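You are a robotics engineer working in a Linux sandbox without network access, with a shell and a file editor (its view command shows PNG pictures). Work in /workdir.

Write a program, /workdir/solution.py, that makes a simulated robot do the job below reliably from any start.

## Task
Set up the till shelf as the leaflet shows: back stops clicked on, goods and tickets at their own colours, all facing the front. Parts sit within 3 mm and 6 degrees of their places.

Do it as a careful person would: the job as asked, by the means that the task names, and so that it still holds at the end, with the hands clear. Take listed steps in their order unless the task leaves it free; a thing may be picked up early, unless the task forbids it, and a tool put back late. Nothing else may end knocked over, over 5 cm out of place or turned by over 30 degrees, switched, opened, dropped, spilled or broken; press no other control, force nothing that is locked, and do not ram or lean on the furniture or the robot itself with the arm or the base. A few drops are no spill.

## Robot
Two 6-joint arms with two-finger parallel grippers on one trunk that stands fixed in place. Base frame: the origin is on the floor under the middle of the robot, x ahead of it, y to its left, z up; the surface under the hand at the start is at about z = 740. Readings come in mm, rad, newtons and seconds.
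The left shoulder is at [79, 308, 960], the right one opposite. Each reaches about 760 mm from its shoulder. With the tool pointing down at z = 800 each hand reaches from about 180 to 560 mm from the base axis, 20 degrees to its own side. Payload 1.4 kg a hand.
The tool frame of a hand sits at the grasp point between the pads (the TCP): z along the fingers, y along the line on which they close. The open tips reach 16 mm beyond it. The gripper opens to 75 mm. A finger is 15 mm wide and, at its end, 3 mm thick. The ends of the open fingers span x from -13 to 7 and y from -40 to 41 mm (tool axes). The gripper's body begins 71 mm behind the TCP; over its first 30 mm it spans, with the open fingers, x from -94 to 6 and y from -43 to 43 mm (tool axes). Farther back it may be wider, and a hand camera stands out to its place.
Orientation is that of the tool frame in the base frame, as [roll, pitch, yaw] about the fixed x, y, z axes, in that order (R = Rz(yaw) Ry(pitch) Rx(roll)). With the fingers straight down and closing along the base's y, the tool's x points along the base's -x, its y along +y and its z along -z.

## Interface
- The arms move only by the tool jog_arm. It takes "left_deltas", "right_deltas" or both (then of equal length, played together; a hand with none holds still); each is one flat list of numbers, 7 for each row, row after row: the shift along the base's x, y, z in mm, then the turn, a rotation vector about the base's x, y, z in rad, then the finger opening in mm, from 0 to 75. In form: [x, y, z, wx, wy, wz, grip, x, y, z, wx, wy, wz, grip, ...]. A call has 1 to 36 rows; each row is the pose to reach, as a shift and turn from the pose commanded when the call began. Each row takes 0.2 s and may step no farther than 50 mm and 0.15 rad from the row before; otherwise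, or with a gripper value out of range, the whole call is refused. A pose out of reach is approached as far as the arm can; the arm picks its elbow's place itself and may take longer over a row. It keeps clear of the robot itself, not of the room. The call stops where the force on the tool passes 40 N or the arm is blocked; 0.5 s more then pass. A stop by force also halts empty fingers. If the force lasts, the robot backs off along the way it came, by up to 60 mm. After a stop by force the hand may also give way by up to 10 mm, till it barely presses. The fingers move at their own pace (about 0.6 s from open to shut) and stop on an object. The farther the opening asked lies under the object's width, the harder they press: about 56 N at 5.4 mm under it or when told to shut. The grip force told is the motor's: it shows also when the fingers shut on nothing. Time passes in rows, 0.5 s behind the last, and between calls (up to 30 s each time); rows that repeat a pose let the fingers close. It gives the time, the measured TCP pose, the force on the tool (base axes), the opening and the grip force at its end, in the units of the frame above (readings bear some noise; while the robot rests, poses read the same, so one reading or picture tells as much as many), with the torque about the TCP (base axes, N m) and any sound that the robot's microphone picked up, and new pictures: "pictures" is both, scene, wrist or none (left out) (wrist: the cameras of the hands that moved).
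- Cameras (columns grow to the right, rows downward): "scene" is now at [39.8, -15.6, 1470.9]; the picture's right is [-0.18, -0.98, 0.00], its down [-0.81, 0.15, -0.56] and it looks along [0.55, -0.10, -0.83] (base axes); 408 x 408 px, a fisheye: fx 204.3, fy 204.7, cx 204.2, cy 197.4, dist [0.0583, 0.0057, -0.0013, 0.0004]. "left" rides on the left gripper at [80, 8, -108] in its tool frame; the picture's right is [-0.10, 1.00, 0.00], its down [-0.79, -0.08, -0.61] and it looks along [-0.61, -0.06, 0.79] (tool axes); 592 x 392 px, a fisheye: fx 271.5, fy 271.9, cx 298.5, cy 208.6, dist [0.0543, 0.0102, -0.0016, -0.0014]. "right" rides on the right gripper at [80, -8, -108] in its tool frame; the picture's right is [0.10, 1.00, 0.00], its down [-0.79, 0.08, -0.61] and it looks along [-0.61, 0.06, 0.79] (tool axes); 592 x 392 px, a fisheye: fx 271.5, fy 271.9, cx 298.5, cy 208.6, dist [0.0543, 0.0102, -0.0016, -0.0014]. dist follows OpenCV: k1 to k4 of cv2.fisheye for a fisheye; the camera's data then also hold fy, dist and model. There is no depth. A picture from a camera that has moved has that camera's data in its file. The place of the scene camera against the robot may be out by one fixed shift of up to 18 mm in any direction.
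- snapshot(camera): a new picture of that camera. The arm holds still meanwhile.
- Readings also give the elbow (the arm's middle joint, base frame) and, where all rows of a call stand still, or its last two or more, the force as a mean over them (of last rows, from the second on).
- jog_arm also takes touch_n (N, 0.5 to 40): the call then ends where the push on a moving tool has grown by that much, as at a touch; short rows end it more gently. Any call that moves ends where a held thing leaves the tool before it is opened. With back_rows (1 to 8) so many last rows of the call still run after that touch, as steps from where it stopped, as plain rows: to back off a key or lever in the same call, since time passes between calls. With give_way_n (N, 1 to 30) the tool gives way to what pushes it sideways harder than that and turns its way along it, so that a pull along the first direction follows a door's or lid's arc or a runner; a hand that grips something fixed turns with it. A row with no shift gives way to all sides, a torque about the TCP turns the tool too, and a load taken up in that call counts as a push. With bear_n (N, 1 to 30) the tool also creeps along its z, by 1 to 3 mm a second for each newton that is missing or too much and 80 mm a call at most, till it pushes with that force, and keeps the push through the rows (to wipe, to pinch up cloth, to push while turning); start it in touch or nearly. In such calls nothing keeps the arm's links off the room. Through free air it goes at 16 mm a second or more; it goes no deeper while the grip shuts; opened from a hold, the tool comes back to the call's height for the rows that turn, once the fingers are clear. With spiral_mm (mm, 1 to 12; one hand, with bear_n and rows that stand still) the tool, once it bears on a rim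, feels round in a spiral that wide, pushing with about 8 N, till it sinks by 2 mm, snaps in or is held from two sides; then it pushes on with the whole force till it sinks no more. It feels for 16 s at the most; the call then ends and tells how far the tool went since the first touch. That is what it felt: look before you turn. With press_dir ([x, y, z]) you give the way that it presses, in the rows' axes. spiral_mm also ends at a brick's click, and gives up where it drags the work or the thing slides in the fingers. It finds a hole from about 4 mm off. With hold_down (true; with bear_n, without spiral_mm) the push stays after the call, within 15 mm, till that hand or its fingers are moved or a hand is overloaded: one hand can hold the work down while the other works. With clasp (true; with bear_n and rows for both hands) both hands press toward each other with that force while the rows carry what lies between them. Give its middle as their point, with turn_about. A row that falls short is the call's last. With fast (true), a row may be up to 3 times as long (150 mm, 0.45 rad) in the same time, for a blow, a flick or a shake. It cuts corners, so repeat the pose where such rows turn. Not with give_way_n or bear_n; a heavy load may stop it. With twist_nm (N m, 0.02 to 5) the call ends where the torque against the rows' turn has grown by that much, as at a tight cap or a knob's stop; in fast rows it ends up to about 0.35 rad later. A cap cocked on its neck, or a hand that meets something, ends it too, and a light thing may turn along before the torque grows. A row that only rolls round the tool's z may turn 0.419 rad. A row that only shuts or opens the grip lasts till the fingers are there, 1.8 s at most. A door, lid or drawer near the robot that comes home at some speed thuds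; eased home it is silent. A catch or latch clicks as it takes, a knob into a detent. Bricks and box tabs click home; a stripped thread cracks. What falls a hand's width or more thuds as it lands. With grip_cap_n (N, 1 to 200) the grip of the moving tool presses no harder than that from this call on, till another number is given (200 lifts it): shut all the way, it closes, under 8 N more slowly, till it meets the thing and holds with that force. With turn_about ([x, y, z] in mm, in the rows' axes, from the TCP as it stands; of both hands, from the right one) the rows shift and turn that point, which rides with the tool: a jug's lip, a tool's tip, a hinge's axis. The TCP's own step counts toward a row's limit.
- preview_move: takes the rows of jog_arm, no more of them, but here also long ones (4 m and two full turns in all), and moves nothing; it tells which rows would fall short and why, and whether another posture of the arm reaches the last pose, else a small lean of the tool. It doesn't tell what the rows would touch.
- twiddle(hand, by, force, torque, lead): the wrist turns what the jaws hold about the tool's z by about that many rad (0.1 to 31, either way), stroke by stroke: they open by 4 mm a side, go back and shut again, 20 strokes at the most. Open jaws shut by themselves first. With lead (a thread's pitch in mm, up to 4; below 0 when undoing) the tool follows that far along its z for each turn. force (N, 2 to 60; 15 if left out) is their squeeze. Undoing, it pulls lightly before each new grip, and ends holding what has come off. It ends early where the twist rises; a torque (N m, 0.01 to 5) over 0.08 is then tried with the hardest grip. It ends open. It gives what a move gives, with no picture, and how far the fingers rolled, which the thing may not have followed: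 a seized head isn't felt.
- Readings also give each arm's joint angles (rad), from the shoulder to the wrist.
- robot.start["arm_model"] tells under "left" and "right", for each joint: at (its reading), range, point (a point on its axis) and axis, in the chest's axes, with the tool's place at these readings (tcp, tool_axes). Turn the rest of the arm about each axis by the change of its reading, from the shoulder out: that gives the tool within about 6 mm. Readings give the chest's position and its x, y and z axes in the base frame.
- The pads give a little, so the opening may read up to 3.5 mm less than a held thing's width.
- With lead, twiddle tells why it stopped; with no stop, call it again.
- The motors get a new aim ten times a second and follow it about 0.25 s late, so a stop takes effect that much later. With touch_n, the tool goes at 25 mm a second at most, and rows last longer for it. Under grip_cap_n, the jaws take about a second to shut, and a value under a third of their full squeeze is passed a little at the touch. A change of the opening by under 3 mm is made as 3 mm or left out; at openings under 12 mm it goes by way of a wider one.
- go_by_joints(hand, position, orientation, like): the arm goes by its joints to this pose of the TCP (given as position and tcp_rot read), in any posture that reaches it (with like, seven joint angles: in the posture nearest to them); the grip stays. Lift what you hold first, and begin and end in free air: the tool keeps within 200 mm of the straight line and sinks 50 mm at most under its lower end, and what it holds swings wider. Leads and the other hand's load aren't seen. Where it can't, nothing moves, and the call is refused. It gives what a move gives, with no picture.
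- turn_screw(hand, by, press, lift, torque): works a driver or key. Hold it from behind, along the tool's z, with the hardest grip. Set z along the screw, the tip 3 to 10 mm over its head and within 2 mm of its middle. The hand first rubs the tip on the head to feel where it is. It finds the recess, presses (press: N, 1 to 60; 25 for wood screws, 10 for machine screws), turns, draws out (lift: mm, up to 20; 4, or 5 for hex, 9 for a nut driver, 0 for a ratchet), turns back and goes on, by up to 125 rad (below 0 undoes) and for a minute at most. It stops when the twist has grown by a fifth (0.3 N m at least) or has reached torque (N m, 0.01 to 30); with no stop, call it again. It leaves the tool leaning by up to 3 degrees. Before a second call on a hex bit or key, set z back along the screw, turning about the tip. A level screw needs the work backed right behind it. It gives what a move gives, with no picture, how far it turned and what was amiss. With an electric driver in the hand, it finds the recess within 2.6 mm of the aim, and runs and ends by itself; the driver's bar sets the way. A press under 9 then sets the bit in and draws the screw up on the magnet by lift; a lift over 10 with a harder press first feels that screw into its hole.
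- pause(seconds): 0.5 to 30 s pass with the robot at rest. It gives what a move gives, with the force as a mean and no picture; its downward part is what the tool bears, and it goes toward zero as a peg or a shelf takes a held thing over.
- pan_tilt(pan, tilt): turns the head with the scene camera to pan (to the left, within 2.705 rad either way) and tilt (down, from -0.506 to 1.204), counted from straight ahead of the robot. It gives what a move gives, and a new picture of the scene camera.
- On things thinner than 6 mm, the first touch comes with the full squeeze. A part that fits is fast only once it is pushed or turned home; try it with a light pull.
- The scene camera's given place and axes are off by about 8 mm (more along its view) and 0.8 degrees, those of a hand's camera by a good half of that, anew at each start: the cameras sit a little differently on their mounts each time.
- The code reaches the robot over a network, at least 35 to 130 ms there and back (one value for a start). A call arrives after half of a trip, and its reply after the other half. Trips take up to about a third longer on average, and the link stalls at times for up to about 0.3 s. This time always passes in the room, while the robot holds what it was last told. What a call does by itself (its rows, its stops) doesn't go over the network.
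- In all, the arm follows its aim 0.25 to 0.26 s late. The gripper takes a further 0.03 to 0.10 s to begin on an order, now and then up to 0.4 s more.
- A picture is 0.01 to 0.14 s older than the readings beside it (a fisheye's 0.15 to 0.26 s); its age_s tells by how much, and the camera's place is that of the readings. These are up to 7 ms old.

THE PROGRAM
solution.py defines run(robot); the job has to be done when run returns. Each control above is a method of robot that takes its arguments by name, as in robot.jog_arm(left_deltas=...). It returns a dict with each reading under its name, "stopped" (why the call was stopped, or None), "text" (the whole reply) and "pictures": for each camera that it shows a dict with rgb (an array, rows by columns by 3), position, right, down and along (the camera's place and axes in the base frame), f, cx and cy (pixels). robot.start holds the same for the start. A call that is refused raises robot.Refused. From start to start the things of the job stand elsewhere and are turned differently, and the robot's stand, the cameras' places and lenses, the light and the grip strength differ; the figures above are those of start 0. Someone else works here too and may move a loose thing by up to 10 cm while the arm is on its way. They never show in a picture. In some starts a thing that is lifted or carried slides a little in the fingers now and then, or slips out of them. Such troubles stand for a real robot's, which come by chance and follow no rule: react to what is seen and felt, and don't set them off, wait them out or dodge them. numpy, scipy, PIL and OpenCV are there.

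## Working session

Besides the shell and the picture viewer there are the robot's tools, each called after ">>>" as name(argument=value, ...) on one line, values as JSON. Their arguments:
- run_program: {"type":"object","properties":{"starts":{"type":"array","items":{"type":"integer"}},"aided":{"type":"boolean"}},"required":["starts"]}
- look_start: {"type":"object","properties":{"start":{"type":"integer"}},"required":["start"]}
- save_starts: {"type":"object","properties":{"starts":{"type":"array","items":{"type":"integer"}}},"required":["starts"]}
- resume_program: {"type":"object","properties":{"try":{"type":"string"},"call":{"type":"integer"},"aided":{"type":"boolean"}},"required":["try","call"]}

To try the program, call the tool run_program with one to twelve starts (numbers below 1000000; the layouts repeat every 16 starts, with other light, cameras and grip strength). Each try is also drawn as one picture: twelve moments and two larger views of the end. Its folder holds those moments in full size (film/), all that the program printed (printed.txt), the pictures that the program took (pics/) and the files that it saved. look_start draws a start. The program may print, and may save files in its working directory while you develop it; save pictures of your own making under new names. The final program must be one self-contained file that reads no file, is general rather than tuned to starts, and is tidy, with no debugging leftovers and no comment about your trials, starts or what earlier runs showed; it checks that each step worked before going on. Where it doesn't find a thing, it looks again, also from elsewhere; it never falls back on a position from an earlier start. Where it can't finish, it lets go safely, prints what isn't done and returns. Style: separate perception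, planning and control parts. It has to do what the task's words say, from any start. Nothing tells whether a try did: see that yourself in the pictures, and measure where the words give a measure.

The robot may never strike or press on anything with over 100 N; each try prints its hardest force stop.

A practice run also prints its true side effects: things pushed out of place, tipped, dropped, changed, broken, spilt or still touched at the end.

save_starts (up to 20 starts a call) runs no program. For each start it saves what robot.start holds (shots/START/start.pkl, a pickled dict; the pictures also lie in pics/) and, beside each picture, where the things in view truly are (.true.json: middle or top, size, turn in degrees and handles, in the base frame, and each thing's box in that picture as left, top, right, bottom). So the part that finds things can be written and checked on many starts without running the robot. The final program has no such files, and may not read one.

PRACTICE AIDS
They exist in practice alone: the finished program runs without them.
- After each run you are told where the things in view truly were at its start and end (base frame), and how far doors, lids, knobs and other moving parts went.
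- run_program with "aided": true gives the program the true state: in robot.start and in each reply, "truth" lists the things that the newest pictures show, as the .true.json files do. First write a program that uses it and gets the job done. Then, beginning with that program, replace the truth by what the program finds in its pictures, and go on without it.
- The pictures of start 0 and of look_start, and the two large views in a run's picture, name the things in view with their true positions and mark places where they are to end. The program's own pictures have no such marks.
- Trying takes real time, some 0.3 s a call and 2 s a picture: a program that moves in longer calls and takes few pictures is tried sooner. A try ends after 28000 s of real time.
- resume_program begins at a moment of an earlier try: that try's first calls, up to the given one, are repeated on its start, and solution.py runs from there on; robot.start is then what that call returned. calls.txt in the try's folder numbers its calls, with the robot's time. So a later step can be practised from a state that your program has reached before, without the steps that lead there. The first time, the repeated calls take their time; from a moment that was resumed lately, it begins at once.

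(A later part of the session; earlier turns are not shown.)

```bash
cd /workdir && cat src/c_vision.py src/c_vision2.py
```

```text
# ======================================================================================
# Perception: pictures, outlines and pose fitting
# ======================================================================================

# Each colour is a line in the plane (log R/G, log B/G), from dull to rich, and a range of
# log brightness against the desk's. Slate takes on the tint of its surroundings and overlaps the
# others. So does pale, which stands for white in any light and goes by the lack of hue alone.
HUES = {
    WHITE: ((-0.04, 0.0), (0.03, 0.02), (-0.45, 3.0)),
    DARK: ((-0.05, 0.06), (0.03, -0.02), (-4.0, -0.6)),
    PINK: ((0.33, 0.16), (0.85, 0.40), (-1.2, 3.0)),
    BLUE: ((-0.33, 0.27), (-1.10, 0.70), (-1.3, 3.0)),
    GREEN: ((-0.40, -0.27), (-0.95, -0.70), (-1.3, 3.0)),
    ORANGE: ((0.50, -0.38), (1.15, -0.75), (-1.3, 3.0)),
    WOOD: ((0.17, -0.27), (0.29, -0.45), (-1.2, 3.0)),
    SLATE: ((0.05, -0.04), (-0.28, 0.28), (-4.0, -0.1)),
}
DESK_HUE = np.array([0.21, -0.33])


class Picture:
    """A fisheye picture with, for each pixel, the chance that it shows each colour."""

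    def __init__(self, data):
        self.rgb = np.asarray(data['rgb'], np.uint8)
        self.focal = np.array([data['f'], data.get('fy', data['f'])], float)
        self.centre = np.array([data['cx'], data['cy']], float)
        self.bend = np.asarray(data.get('dist', np.zeros(4)), float)
        u, _, v = np.linalg.svd(np.c_[data['right'], data['down'], data['along']])
        self.reported = pose(data['position'], u @ v)
        self.size = np.array(self.rgb.shape[1::-1])
        self.smooth = cv2.GaussianBlur(self.rgb.astype(np.float32), (0, 0), 0.7)
        self._classify()

    def _classify(self):
        logs = np.log(self.smooth + 6)
        light = logs.mean(2)
        hue = np.dstack([logs[..., 0] - logs[..., 1], logs[..., 2] - logs[..., 1]])
        desk = (np.abs(hue - DESK_HUE).max(2) < 0.13) & (light > 4.1)
        self.level = 4.8
        if desk.sum() > 1500:
            hue -= np.clip(0.7 * (np.median(hue[desk], 0) - DESK_HUE), -0.07, 0.07).astype(np.float32)
            self.level = float(np.percentile(light[desk], 65))
        light -= self.level
        costs = []
        for colour in range(len(HUES)):
            dull, rich, (darkest, lightest) = (np.array(v, np.float32) for v in HUES[colour])
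            line, red, blue = rich - dull, hue[..., 0] - dull[0], hue[..., 1] - dull[1]
            along = np.clip((red * line[0] + blue * line[1]) / (line @ line), 0, 1)
            costs.append(((red - along * line[0]) ** 2 + (blue - along * line[1]) ** 2) / 0.09 ** 2
                         + (np.maximum(darkest - light, 0) + np.maximum(light - lightest, 0)) ** 2 / 0.12 ** 2)
        costs = np.array(costs)
        weights = np.exp(-0.5 * np.clip(costs - costs[:SLATE].min(0), 0, 40))
        pale = 1 / (1 + np.sum(hue ** 2, 2) ** 2 / 0.3 ** 4)
        self.chance = np.concatenate([weights[:SLATE] / weights[:SLATE].sum(0), [weights[SLATE], pale]])

    def _spread(self, angle):
        square = angle * angle
        return 1 + square * (self.bend[0] + square * (self.bend[1] + square * (self.bend[2] + square * self.bend[3])))

    def project(self, points):
        """Pixels of points that are given in the camera's frame."""
        side = np.hypot(points[..., 0], points[..., 1]) + 1e-9
        angle = np.minimum(np.arctan2(side, points[..., 2]), 1.7)
        return points[..., :2] * (angle * self._spread(angle) / side)[..., None] * self.focal + self.centre

    def rays(self, pixels):
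        flat = (np.asarray(pixels, float) - self.centre) / self.focal
        side = np.linalg.norm(flat, axis=-1) + 1e-12
        angle = side
        for _ in range(7):
            angle = side / self._spread(angle)
        return np.concatenate([flat * (np.sin(angle) / side)[..., None], np.cos(angle)[..., None]], -1)

    def shows(self, pixels, margin=3):
        return (np.all((pixels > margin) & (pixels < self.size - 1 - margin), -1)
                & (np.linalg.norm((pixels - self.centre) / self.focal, axis=-1) < 1.10))

    def chance_at(self, pixels, colours):
        columns, rows = np.moveaxis(np.clip(np.rint(pixels).astype(int), 0, self.size - 1), -1, 0)
        return self.chance[colours, rows, columns]


def cast(things, camera, rays):
    """For rays in the camera's frame: the depth, and the thing, solid and colour that each meets."""
    depth, colour = np.full(len(rays), np.inf), np.full(len(rays), UNKNOWN)
    owner, solid = np.full(len(rays), -1), np.full(len(rays), -1)
    for i, (model, place) in enumerate(things):
        view = inverse(place) @ camera
        new_depth, new_solid = model.cast(view[:3, 3], rays @ view[:3, :3].T)
        nearer = new_depth < depth
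        depth[nearer], owner[nearer], solid[nearer] = new_depth[nearer], i, new_solid[nearer]
        colour[nearer] = model.colours[new_solid[nearer]]
    return depth, owner, solid, colour


class Outline:
    """Points on the visible edges of one of the things, with the colours to both their sides."""

    def __init__(self, picture, camera, things, index, spacing=3.5):
        model, place = things[index]
        view = inverse(camera) @ place
        facing = (model.normals @ inverse(view)[:3, 3] + model.offsets > 0)[model.edges[:, 2:4]]
        edges = model.edges[(facing.sum(1) == 1) | (facing.all(1) & model.sharp)]
        ends = model.points[edges[:, :2]]
        ends_seen = picture.project(apply(view, ends))
        lengths = np.minimum(np.linalg.norm(ends_seen[:, 0] - ends_seen[:, 1], axis=1), 400)
        counts = np.diff(np.rint(np.r_[0, np.cumsum(lengths)] / spacing)).astype(int)
        which = np.repeat(np.arange(len(edges)), counts)
        share = (np.arange(len(which)) - np.repeat(np.cumsum(counts) - counts, counts) + 0.5) / counts[which]
        self.edge, self.share, self.crowd = edges[which], share, counts[which]
        self.tangent = unit(ends[which, 1] - ends[which, 0])
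        self.points = ends[which, 0] + share[:, None] * (ends[which, 1] - ends[which, 0])
        self.keep(picture.shows(picture.project(apply(view, self.points)), 4))

        pixels, normals = self.seen(picture, view)
        probes = pixels + normals * np.array([-1.8, -0.4, 0.4, 1.8])[:, None, None]
        depth, owner, solid, colour = (v.reshape(4, -1) for v in
                                       cast(things, camera, picture.rays(probes.reshape(-1, 2))))
        own = (owner[1:3] == index) & (solid[1:3] == self.edge[:, 4])
        unhidden = np.all(own | (depth[1:3] > np.linalg.norm(apply(view, self.points), axis=1) - 4), 0)
        self.before, self.behind = colour[1], colour[2]
        flush = (self.before == self.behind) & ~own.all(0)
        alike = np.isin(colour[1:3], (WHITE, SLATE, PALE)).all(0) & (colour[1:3] == PALE).any(0)
        self.behind = np.where(alike, self.before, self.behind)
        self.clean = (colour[0] == colour[1]) & (colour[2] == colour[3])
        self.keep(own.any(0) & unhidden & ~flush & (colour != MASKED).all(0))

    def keep(self, chosen):
        for name, values in vars(self).items():
            setattr(self, name, values[chosen])

    def seen(self, picture, view):
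        pixels = picture.project(apply(view, self.points))
        along = unit(picture.project(apply(view, self.points + 0.3 * self.tangent)) - pixels)
        return pixels, along[:, ::-1] * [1, -1]

    def agreement(self, picture, pixels, normals, gap=2.0):
        """How well the colours to both sides of the pixels fit, from -1 to 1."""
        score = 0
        for mine, other, side in ((self.before, self.behind, -1), (self.behind, self.before, 1)):
            colours = np.maximum(mine, 0)
            contrast = (picture.chance_at(pixels + side * gap * normals, colours)
                        - picture.chance_at(pixels - side * gap * normals, colours))
            score = score + contrast * np.where(mine < 0, 0, np.where(other < 0, 1, 0.5))
        return score

    def match(self, picture, view, reach):
        """The normals, the pixels where the picture has these edges, and the trust in each."""
        pixels, normals = self.seen(picture, view)
        steps = np.arange(-reach - 1.5, reach + 1.51, 0.5)
        line = pixels + steps[:, None, None] * normals
        along = normals[:, ::-1] * [1, -1]
        tones = sum(cv2.remap(picture.smooth, (line + side * along).astype(np.float32), None, cv2.INTER_LINEAR,
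                              borderMode=cv2.BORDER_REPLICATE) for side in (-1, 0, 1)) / 3
        slope = np.linalg.norm(tones[4:] - tones[:-4], axis=2) / np.exp(picture.level)
        steps, line = steps[3:-3], line[3:-3]
        lower, middle, upper = slope[:-2], slope[1:-1], slope[2:]
        crease = self.before == self.behind
        fitting = np.where(crease, 0.3 * (reach <= 2.5), np.maximum(self.agreement(picture, line, normals), 0))
        trust = fitting * np.clip((middle - 0.04) / 0.12, 0, 1) * ((middle >= lower) & (middle > upper))
        best = np.argmax(trust * np.exp(-0.5 * (steps[:, None] / reach) ** 2) * (0.5 + np.minimum(middle, 0.5)), 0)
        at = (best, np.arange(len(best)))
        fine = 0.25 * (upper[at] - lower[at]) / np.maximum(2 * middle[at] - upper[at] - lower[at], 1e-6)
        found = pixels + (steps[best] + np.clip(fine, -0.25, 0.25))[:, None] * normals
        return normals, found, trust[at] * np.where(self.clean, 1, 0.5)


def pixel_rates(picture, points, normals):
    """How far a pixel moves along its normal for each mm that its point moves, in camera axes."""
    pixels = picture.project(points)
    return pixels, np.stack([np.sum((picture.project(points + 0.05 * axis) - pixels) * normals, 1) / 0.05
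                             for axis in np.eye(3)], 1)
# How far the place of a thing may be off: x, y, z, roll, pitch, yaw.
SPREAD_GUESSED = np.array([8, 8, 0.05, 0.01 * DEG, 0.01 * DEG, 20 * DEG])
SPREAD_STANDING = np.array([2.5, 2.5, 0.05, 0.01 * DEG, 0.01 * DEG, 4 * DEG])
SPREAD_SLOTTED = np.array([1.0, 1.0, 0.2, 1.0 * DEG, 0.8 * DEG, 0.7 * DEG])
SPREAD_RELEASED = np.array([1.5, 1.5, 1.5, 1.5 * DEG, 2 * DEG, 2.5 * DEG])
SPREAD_HELD = np.array([0.7, 0.4, 0.7, 0.6 * DEG, 1.2 * DEG, 0.8 * DEG])
SPREAD_SLIPPED = np.array([3.0, 0.4, 3.0, 0.6 * DEG, 5 * DEG, 1.0 * DEG])
DESK_AREA = np.array([[240.0, -620.0], [800.0, 800.0]])
SUPPORT_NEEDED, POINTS_NEEDED = 0.4, 22


class Thing:
    """A model at a place. A fit may take it from its anchor, or else from its last place, by its spread
    about its pivot. A thing that is fixed has no spread."""

    def __init__(self, name, model, place, spread=None):
        self.name, self.model, self.place, self.spread = name, model, place, spread
        self.anchor, self.pivot = None, pose()


class View:
    """Fits a camera and things to one picture. Riders are things that move with the camera."""

    def __init__(self, picture, camera, doubt, things, riders=(), fitted=None):
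        self.picture, self.camera, self.riders = picture, camera, list(riders)
        self.things, self.fitted = list(things) + self.riders, fitted
        self.expected, self.doubt, self.doubt_left = camera, doubt, doubt
        self.support, self.count = {}, {}

    def scene(self):
        return [(thing.model, thing.place) for thing in self.things]

    def outline(self, thing, spacing=3.5):
        return Outline(self.picture, self.camera, self.scene(), self.things.index(thing), spacing)

    def colour_fit(self, thing):
        """How well the colours of the thing's faces fit the picture, from 0 to 1."""
        corners = self.picture.project(apply(inverse(self.camera) @ thing.place, thing.model.points))
        pixels = grid(*np.linspace(corners.min(0), corners.max(0), 22).T)
        pixels = pixels[self.picture.shows(pixels)]
        _, owner, _, colour = cast(self.scene(), self.camera, self.picture.rays(pixels))
        own = owner == self.things.index(thing)
        return self.picture.chance_at(pixels[own], colour[own]).sum() / (own.sum() + 3)

    def coloured_outline(self, thing, spacing):
        outline = self.outline(thing, spacing)
        outline.keep(outline.before != outline.behind)
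        return outline

    def traced(self):
        return [thing for thing in self.fitted or self.things if len(thing.model.edges)]

    def shows(self, thing):
        return self.count.get(thing, 0) >= POINTS_NEEDED and self.support[thing] >= SUPPORT_NEEDED

    def lacks(self, thing):
        return self.count.get(thing, 0) >= POINTS_NEEDED and self.support[thing] < SUPPORT_NEEDED

    def move_camera(self, camera):
        for rider in self.riders:
            rider.place = camera @ inverse(self.camera) @ rider.place
            if rider.anchor is not None:
                rider.anchor = camera @ inverse(self.camera) @ rider.anchor
        self.camera = camera

    def steer(self, reach):
        """Turns the camera by the shift of the picture, up to reach pixels, that fits best."""
        steps = np.arange(-reach, reach + 1, 3.0)
        shifts, scores, seen = grid(steps, steps), 0, [np.empty((0, 2))]
        for thing in self.traced():
            if thing not in self.riders:
                outline = self.coloured_outline(thing, 7)
                pixels, normals = outline.seen(self.picture, inverse(self.camera) @ thing.place)
                scores = scores + outline.agreement(self.picture, pixels + shifts[:, None], normals, 3.5).sum(1)
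                seen.append(pixels)
        pixels = np.vstack(seen)
        if len(pixels) > 10:
            shift = shifts[np.argmax(scores * (1 - 0.15 * np.sum(shifts ** 2, 1) / reach ** 2))]
            correction = Rotation.align_vectors(self.picture.rays(pixels), self.picture.rays(pixels + shift))[0]
            self.move_camera(self.camera @ pose(rotation=correction.as_matrix()))

    def try_places(self, thing, places, shifts):
        """Puts the thing at the best of these places, each with each shift, and gives its outline's score."""
        to_camera, results = inverse(self.camera), []
        pixel = norm(apply(places[0], thing.model.centre) - self.camera[:3, 3]) / self.picture.focal[0]
        gaps = {max(1.5, gap / pixel) for gap in (1.2, 3.5)}
        for thing.place in places:
            outline = self.coloured_outline(thing, 2 if pixel > 2 else 4)
            _, normals = outline.seen(self.picture, to_camera @ thing.place)
            pixels = self.picture.project(apply(to_camera, apply(thing.place, outline.points) + shifts[:, None]))
            scores = sum(outline.agreement(self.picture, pixels, normals, gap).sum(1) for gap in gaps)
            score = scores.max() / len(gaps) / (len(normals) + 12)
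            thing.place = shifted(thing.place, shifts[scores.argmax()])
            results.append((score + self.colour_fit(thing), score, thing.place))
        _, score, thing.place = max(results, key=lambda result: result[0])
        return score

    def try_standing(self, thing, spot, radius, yaws):
        steps = np.linspace(-radius, radius, 11)
        return self.try_places(thing, [upright(*spot, DESK_Z, yaw) for yaw in yaws], grid(steps, steps, [0]))

    def place_roughly(self, thing, radius, yaws):
        """Moves a standing thing to the best fit near its place, if there is a fair one."""
        place = thing.place
        if self.try_standing(thing, place[:2, 3], radius, yaws) < 0.3:
            thing.place = place

    def likely_spots(self, thing, count=4):
        """Free spots on the desk where the picture has the thing's colour."""
        spots = grid(*(np.arange(low, high, 8.0) for low, high in DESK_AREA.T))
        for other in self.things:
            if other is not thing and other not in self.riders:
                inside = apply(inverse(other.place), np.c_[spots, np.full(len(spots), DESK_Z + 10)])
                near = np.flatnonzero(np.linalg.norm(inside - other.model.centre, axis=1) < other.model.radius + 20)
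                spots = np.delete(spots, near[other.model.distance(inside[near]) < 14], 0)
        half = thing.model.high[0] - thing.model.low[0]
        core = grid([-0.2 * half[0], 0.2 * half[0]], [-0.22 * half[1], 0.22 * half[1]],
                    np.linspace(0.1, 0.92, 5) * half[2])
        pixels = self.picture.project(apply(inverse(self.camera), np.c_[spots, np.full(len(spots), DESK_Z)][:, None]
                                            + core))
        inside = self.picture.shows(pixels, 0)
        own, white = ((self.picture.chance_at(pixels, colour) * inside).mean(1)
                      for colour in (thing.model.colours[0], PALE))
        scores = own + 0.7 * np.minimum(white, own) * (PALE in thing.model.colours)
        found = []
        while len(found) < count and scores.max() > 0.25:
            found.append(spots[scores.argmax()])
            scores[np.linalg.norm(spots - found[-1], axis=1) < 35] = 0
        return found

    def find_standing(self, thing, yaws, near=None):
        """Searches the desk, or its part near a point, for a thing, and gives the score."""
        best, best_place = 0.0, thing.place
        for spot in self.likely_spots(thing):
            if near is None or norm(spot - near[:2]) < 160:
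                score = self.try_standing(thing, spot, 20, yaws)
                if score > best:
                    best, best_place = score, thing.place
        thing.place = best_place
        return best

    def refine(self, reaches):
        """Fits the camera and all places at once. What the picture does not bear out stays where it was."""
        frame = lambda thing: self.camera if thing in self.riders else np.eye(4)
        before = {thing: inverse(frame(thing)) @ thing.place for thing in self.traced()}
        for index, reach in enumerate(reaches):
            if index in (0, len(reaches) // 2):
                outlines = {thing: self.outline(thing) for thing in before}
                outlines = {thing: outline for thing, outline in outlines.items() if len(outline.points) > 3}
            matches = {thing: outline.match(self.picture, inverse(self.camera) @ thing.place, reach)
                       for thing, outline in outlines.items()}
            for _ in range(2):
                priors = {thing: frame(thing) @ before[thing] if thing.anchor is None else thing.anchor
                          for thing in outlines}
                misses = self._step(outlines, matches, priors, max(0.5, reach / 3))
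        self.support, self.count = {}, {}
        for thing, outline in outlines.items():
            coloured = (outline.before != outline.behind) & outline.clean
            self.count[thing] = int(coloured.sum())
            self.support[thing] = float(np.sum((np.abs(misses[thing]) < 1) * np.minimum(2 * matches[thing][2], 1)
                                               * coloured) / max(coloured.sum(), 1))
            if not self.shows(thing):
                thing.place = frame(thing) @ before[thing]

    def _step(self, outlines, matches, priors, softness):
        free = [thing for thing in outlines if thing.spread is not None]
        columns = {thing: np.arange(6) + 6 * (i + 1) for i, thing in enumerate(free)}
        normal, pull, misses = np.zeros((6 * len(free) + 6,) * 2), np.zeros(6 * len(free) + 6), {}
        normal[:6, :6] = np.linalg.inv(self.doubt)
        pull[:6] = normal[:6, :6] @ difference(self.expected, self.camera)
        for thing in free:
            axes = np.kron(np.eye(2), thing.place[:3, :3] if thing in self.riders else np.eye(3))
            firmness = axes / thing.spread ** 2 @ axes.T
            normal[np.ix_(columns[thing], columns[thing])] = firmness
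            pull[columns[thing]] = firmness @ difference(priors[thing] @ thing.pivot, thing.place @ thing.pivot)
        for thing, outline in outlines.items():
            normals, found, trust = matches[thing]
            points = apply(thing.place, outline.points)
            pixels, rates = pixel_rates(self.picture, apply(inverse(self.camera), points), normals)
            rates = rates @ self.camera[:3, :3].T
            misses[thing] = np.sum((found - pixels) * normals, 1)
            weights = trust / (1 + (misses[thing] / softness) ** 2) / (1 + outline.crowd / 15) / softness
            slopes = -np.c_[rates, np.cross(points - self.camera[:3, 3], rates)] * (thing not in self.riders)
            used = np.arange(6)
            if thing in columns:
                slopes = np.c_[slopes, rates, np.cross(points - (thing.place @ thing.pivot)[:3, 3], rates)]
                used = np.r_[used, columns[thing]]
            normal[np.ix_(used, used)] += slopes.T @ (slopes * weights[:, None])
            pull[used] += slopes.T @ (weights * misses[thing])
        covariance = np.linalg.inv(normal)
        change = covariance @ pull
        for thing in free:
            thing.place = nudged(thing.place @ thing.pivot, change[columns[thing]]) @ inverse(thing.pivot)
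        self.move_camera(nudged(self.camera, change[:6]))
        self.doubt_left = covariance[:6, :6]
        return misses


def find_shelf(picture):
    """The rough place of the shelf, by its three stripes, and how well they fit."""
    points = np.vstack([grid(np.linspace(-62, 62, 5), [y - 16, y + 16], [FLOOR_Z]) for y in LANE_Y.values()])
    colours = np.repeat(list(LANE_Y), 10)
    spots = grid(*(np.arange(low, high, 8.0) for low, high in DESK_AREA.T), [DESK_Z])
    best, best_place = 0.0, None
    for yaw in np.arange(-40, 41, 10) * DEG:
        seen = apply(inverse(picture.reported), spots[:, None] + points @ turn((0, 0, yaw)).T)
        scores = picture.chance_at(picture.project(seen), colours).mean(1)
        if scores.max() > best:
            best, best_place = scores.max(), upright(*spots[scores > scores.max() - 0.04].mean(0), yaw)
    return best_place, best


def nominal_mount(side):
    """The hand camera's pose in the tool's frame, and its doubt."""
    sign = 1 if side == 'left' else -1
    u, _, v = np.linalg.svd(np.c_[[-0.10 * sign, 1, 0], [-0.79, -0.08 * sign, -0.61], [-0.61, -0.06 * sign, 0.79]])
    doubt = np.eye(6) * (0.45 * DEG) ** 2
    doubt[:3, :3] = u @ v @ np.diag([3.0, 3.0, 7.0]) ** 2 @ (u @ v).T
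    return pose((80, 8 * sign, -108), u @ v), doubt


def measure_mount(picture, side, opening):
    """The hand camera's true pose in the tool's frame, from the outlines of the fingers."""
    fingers = Thing('fingers', Model([Solid(shape, DARK) for shape in finger_shapes(opening)]), pose())
    body = Thing('hand', Model([Solid(block((-94, 12), (-75, 75), (-110, -50)), MASKED, traced=False)]), pose())
    view = View(picture, *nominal_mount(side), [fingers, body])
    view.refine((22, 16, 12, 8))
    view.refine((6, 4, 3, 2, 1.5, 1.5))
    return view.camera
```

```bash
cd /workdir && cat src/c_vision3.py src/d_kinematics.py src/e_planning.py
```

```text
class Part(Thing):
    def __init__(self, kind, place, spread):
        super().__init__(kind.name, kind.model, place)
        self.kind = kind
        self.expect(spread)

    def expect(self, spread, anchor=None):
        """Sets how the part may move from now on. One that is held turns about the point where it is held."""
        self.spread, self.anchor = spread, anchor
        self.pivot = pose(self.kind.hold * (spread is SPREAD_HELD or spread is SPREAD_SLIPPED))

    def loose(self):
        return self.spread is SPREAD_GUESSED or self.spread is SPREAD_STANDING

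    def overlaps(self, other):
        core = self.model.centre + 0.7 * (self.kind.skin[:, :3] - self.model.centre)
        return other.model.distance(apply(inverse(other.place) @ self.place, core)).min() < 0


@functools.lru_cache(maxsize=None)
def hand_mask(opening):
    shapes = finger_shapes(opening, 1.2) + [block((-94, 12), (-75, 75), (-110, -50))]
    return Model([Solid(shape, MASKED, traced=False) for shape in shapes])


class Bench:
    """What is known of the shelf and the parts. All places count from the shelf as it was first seen."""

    def __init__(self, picture, place):
        self.shelf = Thing('shelf', SHELF, place, np.array([30, 30, 0.05, 1e-4, 1e-4, 0.2]))
        view = View(picture, picture.reported, np.diag([1, 1, 8, 0.6 * DEG, 0.6 * DEG, 0.3 * DEG]) ** 2, [self.shelf])
        view.refine((4, 3, 2, 2, 1.5, 1.5))
        self.shelf.spread, place = None, self.shelf.place
        self.scene_error = inverse(picture.reported) @ view.camera
        self.parts = [Part(DIVIDER_KIND, place @ pose((0, y, RACK_Z)), SPREAD_SLOTTED) for y in DIVIDER_RACK_Y]
        slots = [place @ pose((x, TICKET_RACK_Y, RACK_Z)) for x in TICKET_RACK_X]
        face = grid([-1.5], np.linspace(-20, 20, 9), [32, 36, 40])
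        seen = [picture.project(apply(inverse(view.camera) @ slot, face)) for slot in slots]
        colours = max(itertools.permutations(TICKET_KINDS),
                      key=lambda order: sum(picture.chance_at(*pair).sum() for pair in zip(seen, order)))
        self.parts += [Part(TICKET_KINDS[colour], slot, SPREAD_SLOTTED) for colour, slot in zip(colours, slots)]
        self.things = [self.shelf, Thing('racks', RACKS, place)] + self.parts
        for part in self.parts:
            part.expect(SPREAD_SLOTTED, part.place)

    def add(self, part):
        self.parts.append(part)
        self.things.append(part)

    def forget(self, part):
        self.parts.remove(part)
        self.things.remove(part)

    def missing(self, goals):
        kinds = [goal.kind for goal in goals]
        for part in self.parts:
            kinds.remove(part.kind)
        return kinds

    def scene_view(self, picture):
        doubt = np.diag([1, 1, 1, 0.3 * DEG, 0.3 * DEG, 0.3 * DEG]) ** 2
        view = View(picture, picture.reported @ self.scene_error, doubt, [self.shelf])
        view.refine((3, 2, 1.5, 1.5))
        view.things = list(self.things)
        return view

    def search(self, view, kinds):
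        """Looks over the desk for parts of these kinds, and adds those that it finds."""
        found = []
        for kind in sorted(kinds, key=lambda kind: -kind.model.high[:, 2].max()):
            part = Part(kind, pose(), SPREAD_GUESSED)
            view.things.append(part)
            if view.find_standing(part, np.array([-30, 0, 30]) * DEG) > 0.2:
                found.append(part)
            else:
                view.things.remove(part)
        for part in found:
            score = view.try_standing(part, part.place[:2, 3], 8, np.arange(-45, 46, 15) * DEG)
            if score > 0.27 and not any(part.overlaps(thing) for thing in self.things):
                self.add(part)

    def seek(self, view, part):
        """Searches around a part's place for a better fit, and tells whether there is one."""
        state = part.place, part.spread, part.anchor
        merit = view.support.get(part, 0) + view.colour_fit(part)
        others = [thing for thing in view.things if thing not in view.riders]
        placed = any(view.shows(thing) for thing in others if thing is not part)
        trial = View(view.picture, view.camera, view.doubt_left if placed else view.doubt, others, view.riders, [part])
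        strained = False
        if part in view.riders:
            strained = np.abs(difference(inverse(part.anchor @ part.pivot) @ part.place @ part.pivot, pose())
                              / part.spread).max() > 2.5
            steps = np.arange(-14, 15, 2.0)
            places = [part.place @ part.pivot @ pose(rotation=turn((0, angle, 0))) @ inverse(part.pivot)
                      for angle in np.arange(-30, 31, 6) * DEG]
            if not view.shows(part) or not strained:
                trial.try_places(part, places, grid(steps, [0], steps) @ part.place[:3, :3].T)
            part.expect(SPREAD_SLIPPED)
        elif part.loose():
            yaws = np.arange(-60, 61, 12) * DEG
            if trial.try_standing(part, part.place[:2, 3], 15, yaws) < 0.4:
                trial.find_standing(part, yaws[::2], state[0][:3, 3])
                trial.try_standing(part, part.place[:2, 3], 8, yaws)
            part.expect(SPREAD_GUESSED)
        else:
            trial.try_places(part, [part.place], grid(np.arange(-6, 7, 2), np.arange(-6, 7, 1), np.arange(-12, 13, 2)))
            part.expect(SPREAD_RELEASED)
        trial.refine((6, 4, 3, 2, 1.5))
        better = trial.shows(part) and trial.support[part] + trial.colour_fit(part) > merit + (-0.03 if strained else 0.12)
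        log('sought', part, state[0], view, trial, better)  # dev
        if better:
            view.camera = trial.camera
            part.expect(state[1], part.place if part in view.riders else None)
        else:
            trial.move_camera(view.camera)
            part.place = state[0]
            part.expect(*state[1:])
        return better

    def look(self, arm, picture, focus=None):
        """Fits a hand camera's picture, and updates the arm's model, its grip and the places of the parts."""
        camera, doubt, _ = arm.model.camera(arm.joints)
        riders = [Thing('hand', hand_mask(round(arm.opening)), arm.tool())]
        if arm.load:
            arm.load.expect(SPREAD_HELD, arm.tool() @ arm.first_grip)
            riders.append(arm.load)
        sights = {thing: apply(inverse(camera) @ thing.place, thing.model.centre) for thing in self.things}
        things = [thing for thing, sight in sights.items() if thing is not arm.load and norm(sight) < 620
                  and sight[2] + thing.model.radius > 0.4 * norm(sight)]
        near = sorted((part for part in self.parts if part in things and norm(sights[part]) < 420),
                      key=lambda part: norm(sights[part]))
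        view = View(picture, camera, doubt, things, riders)
        if not arm.model.calibrated:
            view.steer(66)
            view.refine((12, 10, 8, 6))
        for part in near:
            if part.spread is SPREAD_GUESSED:
                view.place_roughly(part, 14, np.arange(-48, 49, 12) * DEG)
        view.refine((8, 6, 4, 3, 2, 1.5))
        doubtful = [part for part in near if part is focus
                    or part.loose() and view.count.get(part, 0) > 60 and view.support[part] < 0.2]
        if [part for part in doubtful + riders[1:] if self.seek(view, part)]:
            view.refine((4, 3, 2, 1.5))
        log('look', arm, view, camera, focus)  # dev
        if any(view.shows(thing) for thing in things):
            arm.model.learn(arm.joints, view)
            arm.model.calibrated |= view.shows(self.shelf)
        if arm.load:
            to_tool = arm.model.mount @ inverse(view.camera)
            arm.grip, arm.first_grip = to_tool @ arm.load.place, to_tool @ arm.load.anchor
        for part in near:
            if part.spread is SPREAD_GUESSED and view.shows(part):
                part.expect(SPREAD_STANDING)
        return view
# ======================================================================================
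# Planning: the arms' kinematics
# ======================================================================================

SIGN = {'left': 1, 'right': -1}
UPPER_ARM, FOREARM, FOREARM_RISE, WRIST_LINK = 264.0, 245.0, 60.0, 74.0
TOOL_ON_WRIST = np.array([44.0, 0.0, 166.3])
TOOL_AXES = np.array([[0.0, 0.0, 1.0], [0.0, 1.0, 0.0], [-1.0, 0.0, 0.0]])
JOINT_LOW = np.array([-2.0, -1.43, 0.5, -1.43, -1.43, -1.95])
JOINT_HIGH = np.array([2.0, 1.95, 2.95, 1.43, 1.43, 1.95])
LONGEST_SPAN = 505.0


def tool_axes(yaw=0.0, tilt=0.0):
    """Fingers down and closing along y, then tilted forward, then turned about the vertical."""
    return turn((0, 0, yaw)) @ turn((0, np.pi / 2 - tilt, 0)) @ TOOL_AXES


def shoulder(side):
    return np.array([60.0, 300.0 * SIGN[side], 960.0])


def linkage(side, joints):
    """The tool's pose, and a point and the axis of each joint."""
    base = turn((0, 0, joints[0]))
    upper, fore, link = (base @ turn((0, angle - np.pi / 2, 0)) for angle in np.cumsum(joints[1:4]))
    hand = link @ turn((0, 0, joints[4])) @ turn((joints[5], 0, 0)) @ TOOL_AXES
    points = np.cumsum([shoulder(side), 20 * base[:, 0], UPPER_ARM * upper[:, 0],
                        fore @ (FOREARM, 0, FOREARM_RISE), WRIST_LINK * link[:, 0], np.zeros(3)], 0)
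    axes = np.array([base[:, 2], base[:, 1], base[:, 1], base[:, 1], link[:, 2], hand[:, 2]])
    return pose(points[5] + hand @ TOOL_ON_WRIST, hand), points, axes


def tool_at(side, joints):
    return linkage(side, joints)[0]


def jacobian(side, joints, point=None):
    """The twist at a point (the tool's if none) for each rad of each joint."""
    tool, points, axes = linkage(side, joints)
    return np.c_[np.cross(axes, (tool[:3, 3] if point is None else point) - points), axes].T


def joints_for(side, tool, longest=LONGEST_SPAN):
    """The joint angles for a pose of the tool, or the nearest ones, and the reach to spare in mm."""
    wrist = tool[:3, 3] - tool[:3, :3] @ TOOL_ON_WRIST - shoulder(side)
    yaw = np.arctan2(wrist[1], wrist[0])
    x_axis, _, z_axis = tool[:3, :3].T @ turn((0, 0, yaw))
    pitch = np.arctan2(-z_axis[2], z_axis[0])
    out = np.hypot(wrist[0], wrist[1]) - 20 - WRIST_LINK * np.cos(pitch)
    up = wrist[2] + WRIST_LINK * np.sin(pitch)
    forearm, span = np.hypot(FOREARM, FOREARM_RISE), np.clip(np.hypot(out, up), 1.0, longest)
    at_elbow, at_shoulder = np.arccos(np.clip(
        [(UPPER_ARM ** 2 + forearm ** 2 - span ** 2) / (2 * UPPER_ARM * forearm),
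         (UPPER_ARM ** 2 + span ** 2 - forearm ** 2) / (2 * UPPER_ARM * span)], -1, 1))
    lift = np.pi / 2 - np.arctan2(up, out) - at_shoulder
    elbow = np.pi - at_elbow + np.arctan2(FOREARM_RISE, FOREARM)
    under = -np.array([np.sin(pitch), 0, np.cos(pitch)])
    roll = np.arctan2(np.cross(under, x_axis) @ z_axis, under @ x_axis)
    joints = np.array([yaw, lift, elbow, pitch - lift - elbow + np.pi / 2, np.arcsin(np.clip(z_axis[1], -1, 1)), roll])
    return joints, min(longest - np.hypot(out, up), 200 * np.minimum(joints - JOINT_LOW, JOINT_HIGH - joints).min())


class ArmModel:
    """Where an arm truly is. A Kalman filter learns the errors of its six joints and of its base from pictures."""

    def __init__(self, side, mount):
        self.side, self.mount = side, mount
        self.errors = np.zeros(9)
        self.doubt = np.diag([0.015, 0.015, 0.015, 0.025, 0.025, 0.025, 15.0, 15.0, 6.0]) ** 2
        self.calibrated = False

    def tool(self, joints):
        return shifted(tool_at(self.side, joints + self.errors[:6]), self.errors[6:])

    def reach(self, tool):
        """The joint readings that bring the tool to a pose, or near to it, and the reach to spare."""
        joints, spare = joints_for(self.side, shifted(tool, -self.errors[6:]))
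        return np.clip(joints, JOINT_LOW, JOINT_HIGH) - self.errors[:6], spare

    def exactly(self, tool):
        """The same for a pose that may lie a little beyond the planned reach."""
        return joints_for(self.side, shifted(tool, -self.errors[6:]), LONGEST_SPAN + 6)[0] - self.errors[:6]

    def rates(self, joints, point):
        return jacobian(self.side, joints + self.errors[:6], point - self.errors[6:])

    def camera(self, joints):
        """The hand camera's pose, its doubt, and its rates by the errors."""
        camera = self.tool(joints) @ self.mount
        rates = np.c_[self.rates(joints, camera[:3, 3]), np.eye(6, 3)]
        return camera, rates @ self.doubt @ rates.T + np.diag([0.1] * 3 + [3e-4] * 3) ** 2, rates

    def wander(self, change):
        """The errors drift as the posture changes."""
        self.doubt[np.diag_indices(6)] += 0.009 ** 2 * (np.abs(change) + 0.3 * np.abs(change).max()) + 0.001 ** 2

    def learn(self, joints, view):
        _, doubt, rates = self.camera(joints)
        gain = self.doubt @ rates.T @ np.linalg.inv(doubt)
        for _ in range(3):
            self.errors += gain @ difference(view.camera, self.tool(joints) @ self.mount)
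        self.doubt -= gain @ (doubt - view.doubt_left) @ gain.T
# ======================================================================================
# Planning: grasps and routes
# ======================================================================================

STAND = Model([Solid(block((-150, 178), (-480, 480), (DESK_Z, 905)), DARK)])
HAND_BALLS = np.vstack([np.c_[grid([-78, -44, -10], [-31, 0, 31], [-87]), np.full(9, 19)],
                        [(-44, 0, -125, 38), (-44, 0, -166, 44), (15, 0, -120, 16), (45, 0, -120, 18),
                         (80, 0, -108, 26), (92, 0, -124, 26)]])
STANDOFF, LIFT, TRAVEL_MARGIN = 62.0, 30.0, 18.0
PARKED = {side: joints_for(side, pose((110, 510 * sign, 1030), tool_axes(76 * DEG * sign)))[0]
          for side, sign in SIGN.items()}


@functools.lru_cache(maxsize=None)
def hand_balls(opening):
    """The hand as balls (x, y, z, radius) in the tool's frame."""
    return np.vstack([skin(Model([Solid(shape, DARK) for shape in finger_shapes(opening)])), HAND_BALLS])


def loaded_balls(kind, grip):
    return np.vstack([hand_balls(kind.width), np.c_[apply(grip, kind.skin[:, :3]), kind.skin[:, 3]]])


class Room:
    """The desk, the robot's stand and the things on the desk, as obstacles."""

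    def __init__(self, things, arm):
        self.obstacles = [(thing.model, inverse(thing.place)) for thing in things]
        self.obstacles.append((STAND, pose(-arm.errors[6:])))

    def clearance(self, tools, balls):
        """For each pose of the tool, the least gap around the balls, up to 30 mm."""
        tools = np.array(tools)
        centres = balls[:, :3] @ tools[:, :3, :3].transpose(0, 2, 1) + tools[:, None, :3, 3]
        radii = np.broadcast_to(balls[:, 3], centres.shape[:2])
        gaps = np.minimum(centres[..., 2] - DESK_Z - radii, 30)
        corners = block(*np.c_[centres.min((0, 1)) - 75, centres.max((0, 1)) + 75])
        for model, to_model in self.obstacles:
            low, high, around = model.low.min(0), model.high.max(0), apply(to_model, corners)
            if np.all(around.min(0) < high) and np.all(around.max(0) > low):
                local = apply(to_model, centres)
                boxed = np.linalg.norm(np.maximum(np.maximum(low - local, local - high), 0), axis=2) - radii
                near = boxed <= np.maximum(gaps.min(1, keepdims=True), 0)
                if near.any():
                    gaps[near] = np.minimum(gaps[near], model.distance(local[near]) - radii[near])
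        return gaps.min(1)


def tightness(gap):
    return np.inf if gap < -0.8 else max(10 - gap, 0) ** 2 / 4 + 10 * max(0.5 - gap, 0)


def way_out(arm, room, tool, opening):
    """The cost and the end of the best straight way on which the open hand leaves a pose, or comes to it."""
    best = np.inf, None
    for preference, share in enumerate((0.65, 1.0, 0.2)):
        back = unit((1 - share) * UP - share * tool[:3, 2])
        tools = [shifted(tool, back * length) for length in np.linspace(0, STANDOFF, 6)]
        if arm.reach(tools[-1])[1] >= 0:
            gaps = room.clearance(tools, hand_balls(opening))
            cost = tightness(gaps.min()) + tightness(gaps[2:].min()) + preference
            if cost < best[0]:
                best = cost, tools[-1]
            if cost < preference + 1:
                break
    return best


class Transfer:
    """One way to bring a part to a goal: the arm, the tool's pose on the part, and where it comes from."""

    def __init__(self, arm, part, goal, grasp, standoff, cost):
        self.arm, self.part, self.goal, self.grasp, self.standoff, self.cost = arm, part, goal, grasp, standoff, cost


def plan_direct(arm, things, part, goal):
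    """The best transfer by this arm with one grasp, or None."""
    kind, best = part.kind, None
    others = [thing for thing in things if thing is not part]
    before, after = Room(things, arm), Room(others + [Thing(kind.name, kind.model, goal.place)], arm)
    options = []
    for yaw, tilt in itertools.product(kind.yaws, kind.tilts):
        grasp = pose(kind.hold, tool_axes(yaw, tilt)) @ pose(-kind.pad)
        ends = [part.place @ grasp, shifted(part.place @ grasp, LIFT * UP), goal.place @ grasp,
                goal.at(goal.hover) @ grasp]
        spare = min(arm.reach(tool)[1] for tool in ends)
        if spare >= 0 and not (goal.clicks and tilt > 46 * DEG):
            cost = (abs(tilt - 22 * DEG) / (5 * DEG) + (max(tilt - 38 * DEG, 0) / (5 * DEG)) ** 2
                    + abs(yaw) / (10 * DEG) + max(25 - spare, 0) ** 2 / 100)
            options.append((cost, grasp))
    for cost, grasp in sorted(options, key=lambda option: option[0]):
        if best and cost >= best.cost:
            break
        taking, standoff = way_out(arm, before, part.place @ grasp, kind.opening)
        if taking < np.inf:
            cost += taking + way_out(arm, after, goal.place @ grasp, kind.release)[0]
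            if cost < (best.cost if best else np.inf):
                best = Transfer(arm, part, goal, grasp, standoff, cost)
    return best


def resting_spots(things, part):
    """Free spots on the near part of the desk, the nearest to the part first."""
    spots = grid(np.arange(330, 500, 40.0), np.arange(-480, 721, 40.0), [DESK_Z + 10])
    for thing in things:
        if thing is not part:
            spots = spots[thing.model.distance(apply(inverse(thing.place), spots)) > part.model.radius + 20]
    return spots[np.argsort(np.linalg.norm(spots - part.place[:3, 3], axis=1)), :2]


def cheapest(transfers):
    return min(filter(None, transfers), key=lambda transfer: transfer.cost, default=None)


def plan_transfer(arms, things, part, goal, favourite=None):
    """A transfer to the goal, or to a spot on the desk from which the goal can be reached, or None."""
    def best_of(things, part, goal):
        transfers = list(filter(None, (plan_direct(arm, things, part, goal) for arm in arms)))
        for transfer in transfers:
            transfer.cost += 6 * (favourite is not None and transfer.arm is not favourite)
        return cheapest(transfers)

    direct = best_of(things, part, goal)
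    if direct:
        return direct
    relays, others = [], [thing for thing in things if thing is not part]
    spots = resting_spots(things, part)
    for spot in spots[np.argsort(np.linalg.norm(spots - (part.place[:2, 3] + goal.place[:2, 3]) / 2, axis=1))]:
        rest = resting_goal(part.kind, *spot, yaw_of(goal.place))
        rested = Part(part.kind, rest.place, None)
        second = best_of(others + [rested], rested, goal)
        first = second and best_of(things, part, rest)
        if first:
            first.cost += second.cost + 40
            relays.append(first)
            if len(relays) == 6:
                break
    return cheapest(relays)


def sampled(arm, vias, spacing=14.0):
    """Poses of the tool along straight lines in joint space, and the way gone up to each."""
    tools = [arm.tool(vias[0])]
    for start, end in zip(vias, vias[1:]):
        count = int(max(distance_between(arm.tool(end), tools[-1]), 250 * np.abs(end - start).max()) / spacing) + 1
        tools += [arm.tool(joints) for joints in np.linspace(start, end, count + 1)[1:]]
    return tools, np.r_[0, np.cumsum(np.linalg.norm(np.diff(np.array(tools)[:, :3, 3], axis=0), axis=1))]


def plan_route(arm, room, start, end, balls):
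    """The vias in joint space of a short route that keeps clear of all things, or None."""
    first, last = arm.tool(start), arm.tool(end)
    first_gap, last_gap = room.clearance([first, last], balls)

    def shortfall(vias):
        tools, gone = sampled(arm, [start] + vias + [end])
        needed = np.minimum(first_gap - 1 + 0.25 * np.maximum(gone - 25, 0),
                            last_gap - 1 + 0.25 * np.maximum(gone[-1] - gone - 25, 0))
        return max((np.minimum(needed, TRAVEL_MARGIN) - room.clearance(tools, balls)).max(), 0)

    def raised(tool, rise, back=0.0):
        inward = unit((shoulder(arm.side) - tool[:3, 3]) * [1, 1, 0])
        return [arm.reach(shifted(tool, rise * UP + back * inward))[0]] if rise or back else []

    def length(vias):
        return np.linalg.norm(np.diff([arm.tool(joints)[:3, 3] for joints in [start] + vias + [end]], axis=0),
                              axis=1).sum() + 25 * len(vias)

    lowest = min((tool[2, :3] @ balls[:, :3].T + tool[2, 3] - balls[:, 3]).min() for tool in (first, last))
    routes = [[]]
    for height in min(first[2, 3], last[2, 3]) - lowest + DESK_Z + np.array([70, 110, 150, 185, 230]):
        rises = [max(height - tool[2, 3], 0) for tool in (first, last)]
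        for out, into in itertools.product((0, 1, 2), repeat=2):
            routes.append(raised(first, rises[0] * (out > 0), 70 * (out == 2))
                          + raised(last, rises[1] * (into > 0), 70 * (into == 2)))
    best, best_shortfall = None, np.inf
    for vias in sorted({np.array(vias).tobytes(): vias for vias in routes}.values(), key=length):
        lacking = shortfall(vias)
        if lacking < best_shortfall:
            best, best_shortfall = vias, lacking
        if lacking == 0:
            return vias + [end]
    chance = np.random.default_rng(0)
    best = list(np.linspace(start, end, 5)[1:-1]) if len(best) < 2 else best
    for _ in range(150):
        vias = [np.clip(via + chance.normal(0, chance.choice([0, 0.05, 0.15]), 6), JOINT_LOW + [0, 0, 0.15, 0, 0, 0],
                        JOINT_HIGH) for via in best]
        lacking = shortfall(vias)
        if lacking < best_shortfall:
            best, best_shortfall = vias, lacking
        if best_shortfall < 1:
            break
    return best + [end] if best_shortfall < 6 else None


def vantage(arm, point, height=225.0, swing=0.0):
    """Joint readings from which the hand camera looks down on a point."""
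    away = point - shoulder(arm.side)
    yaw = np.arctan2(away[1], away[0]) + swing
    position = np.r_[point[:2] - 120 * np.array([np.cos(yaw), np.sin(yaw)]), DESK_Z + height]
    return arm.reach(pose(position, tool_axes(yaw, 15 * DEG)))[0]
```

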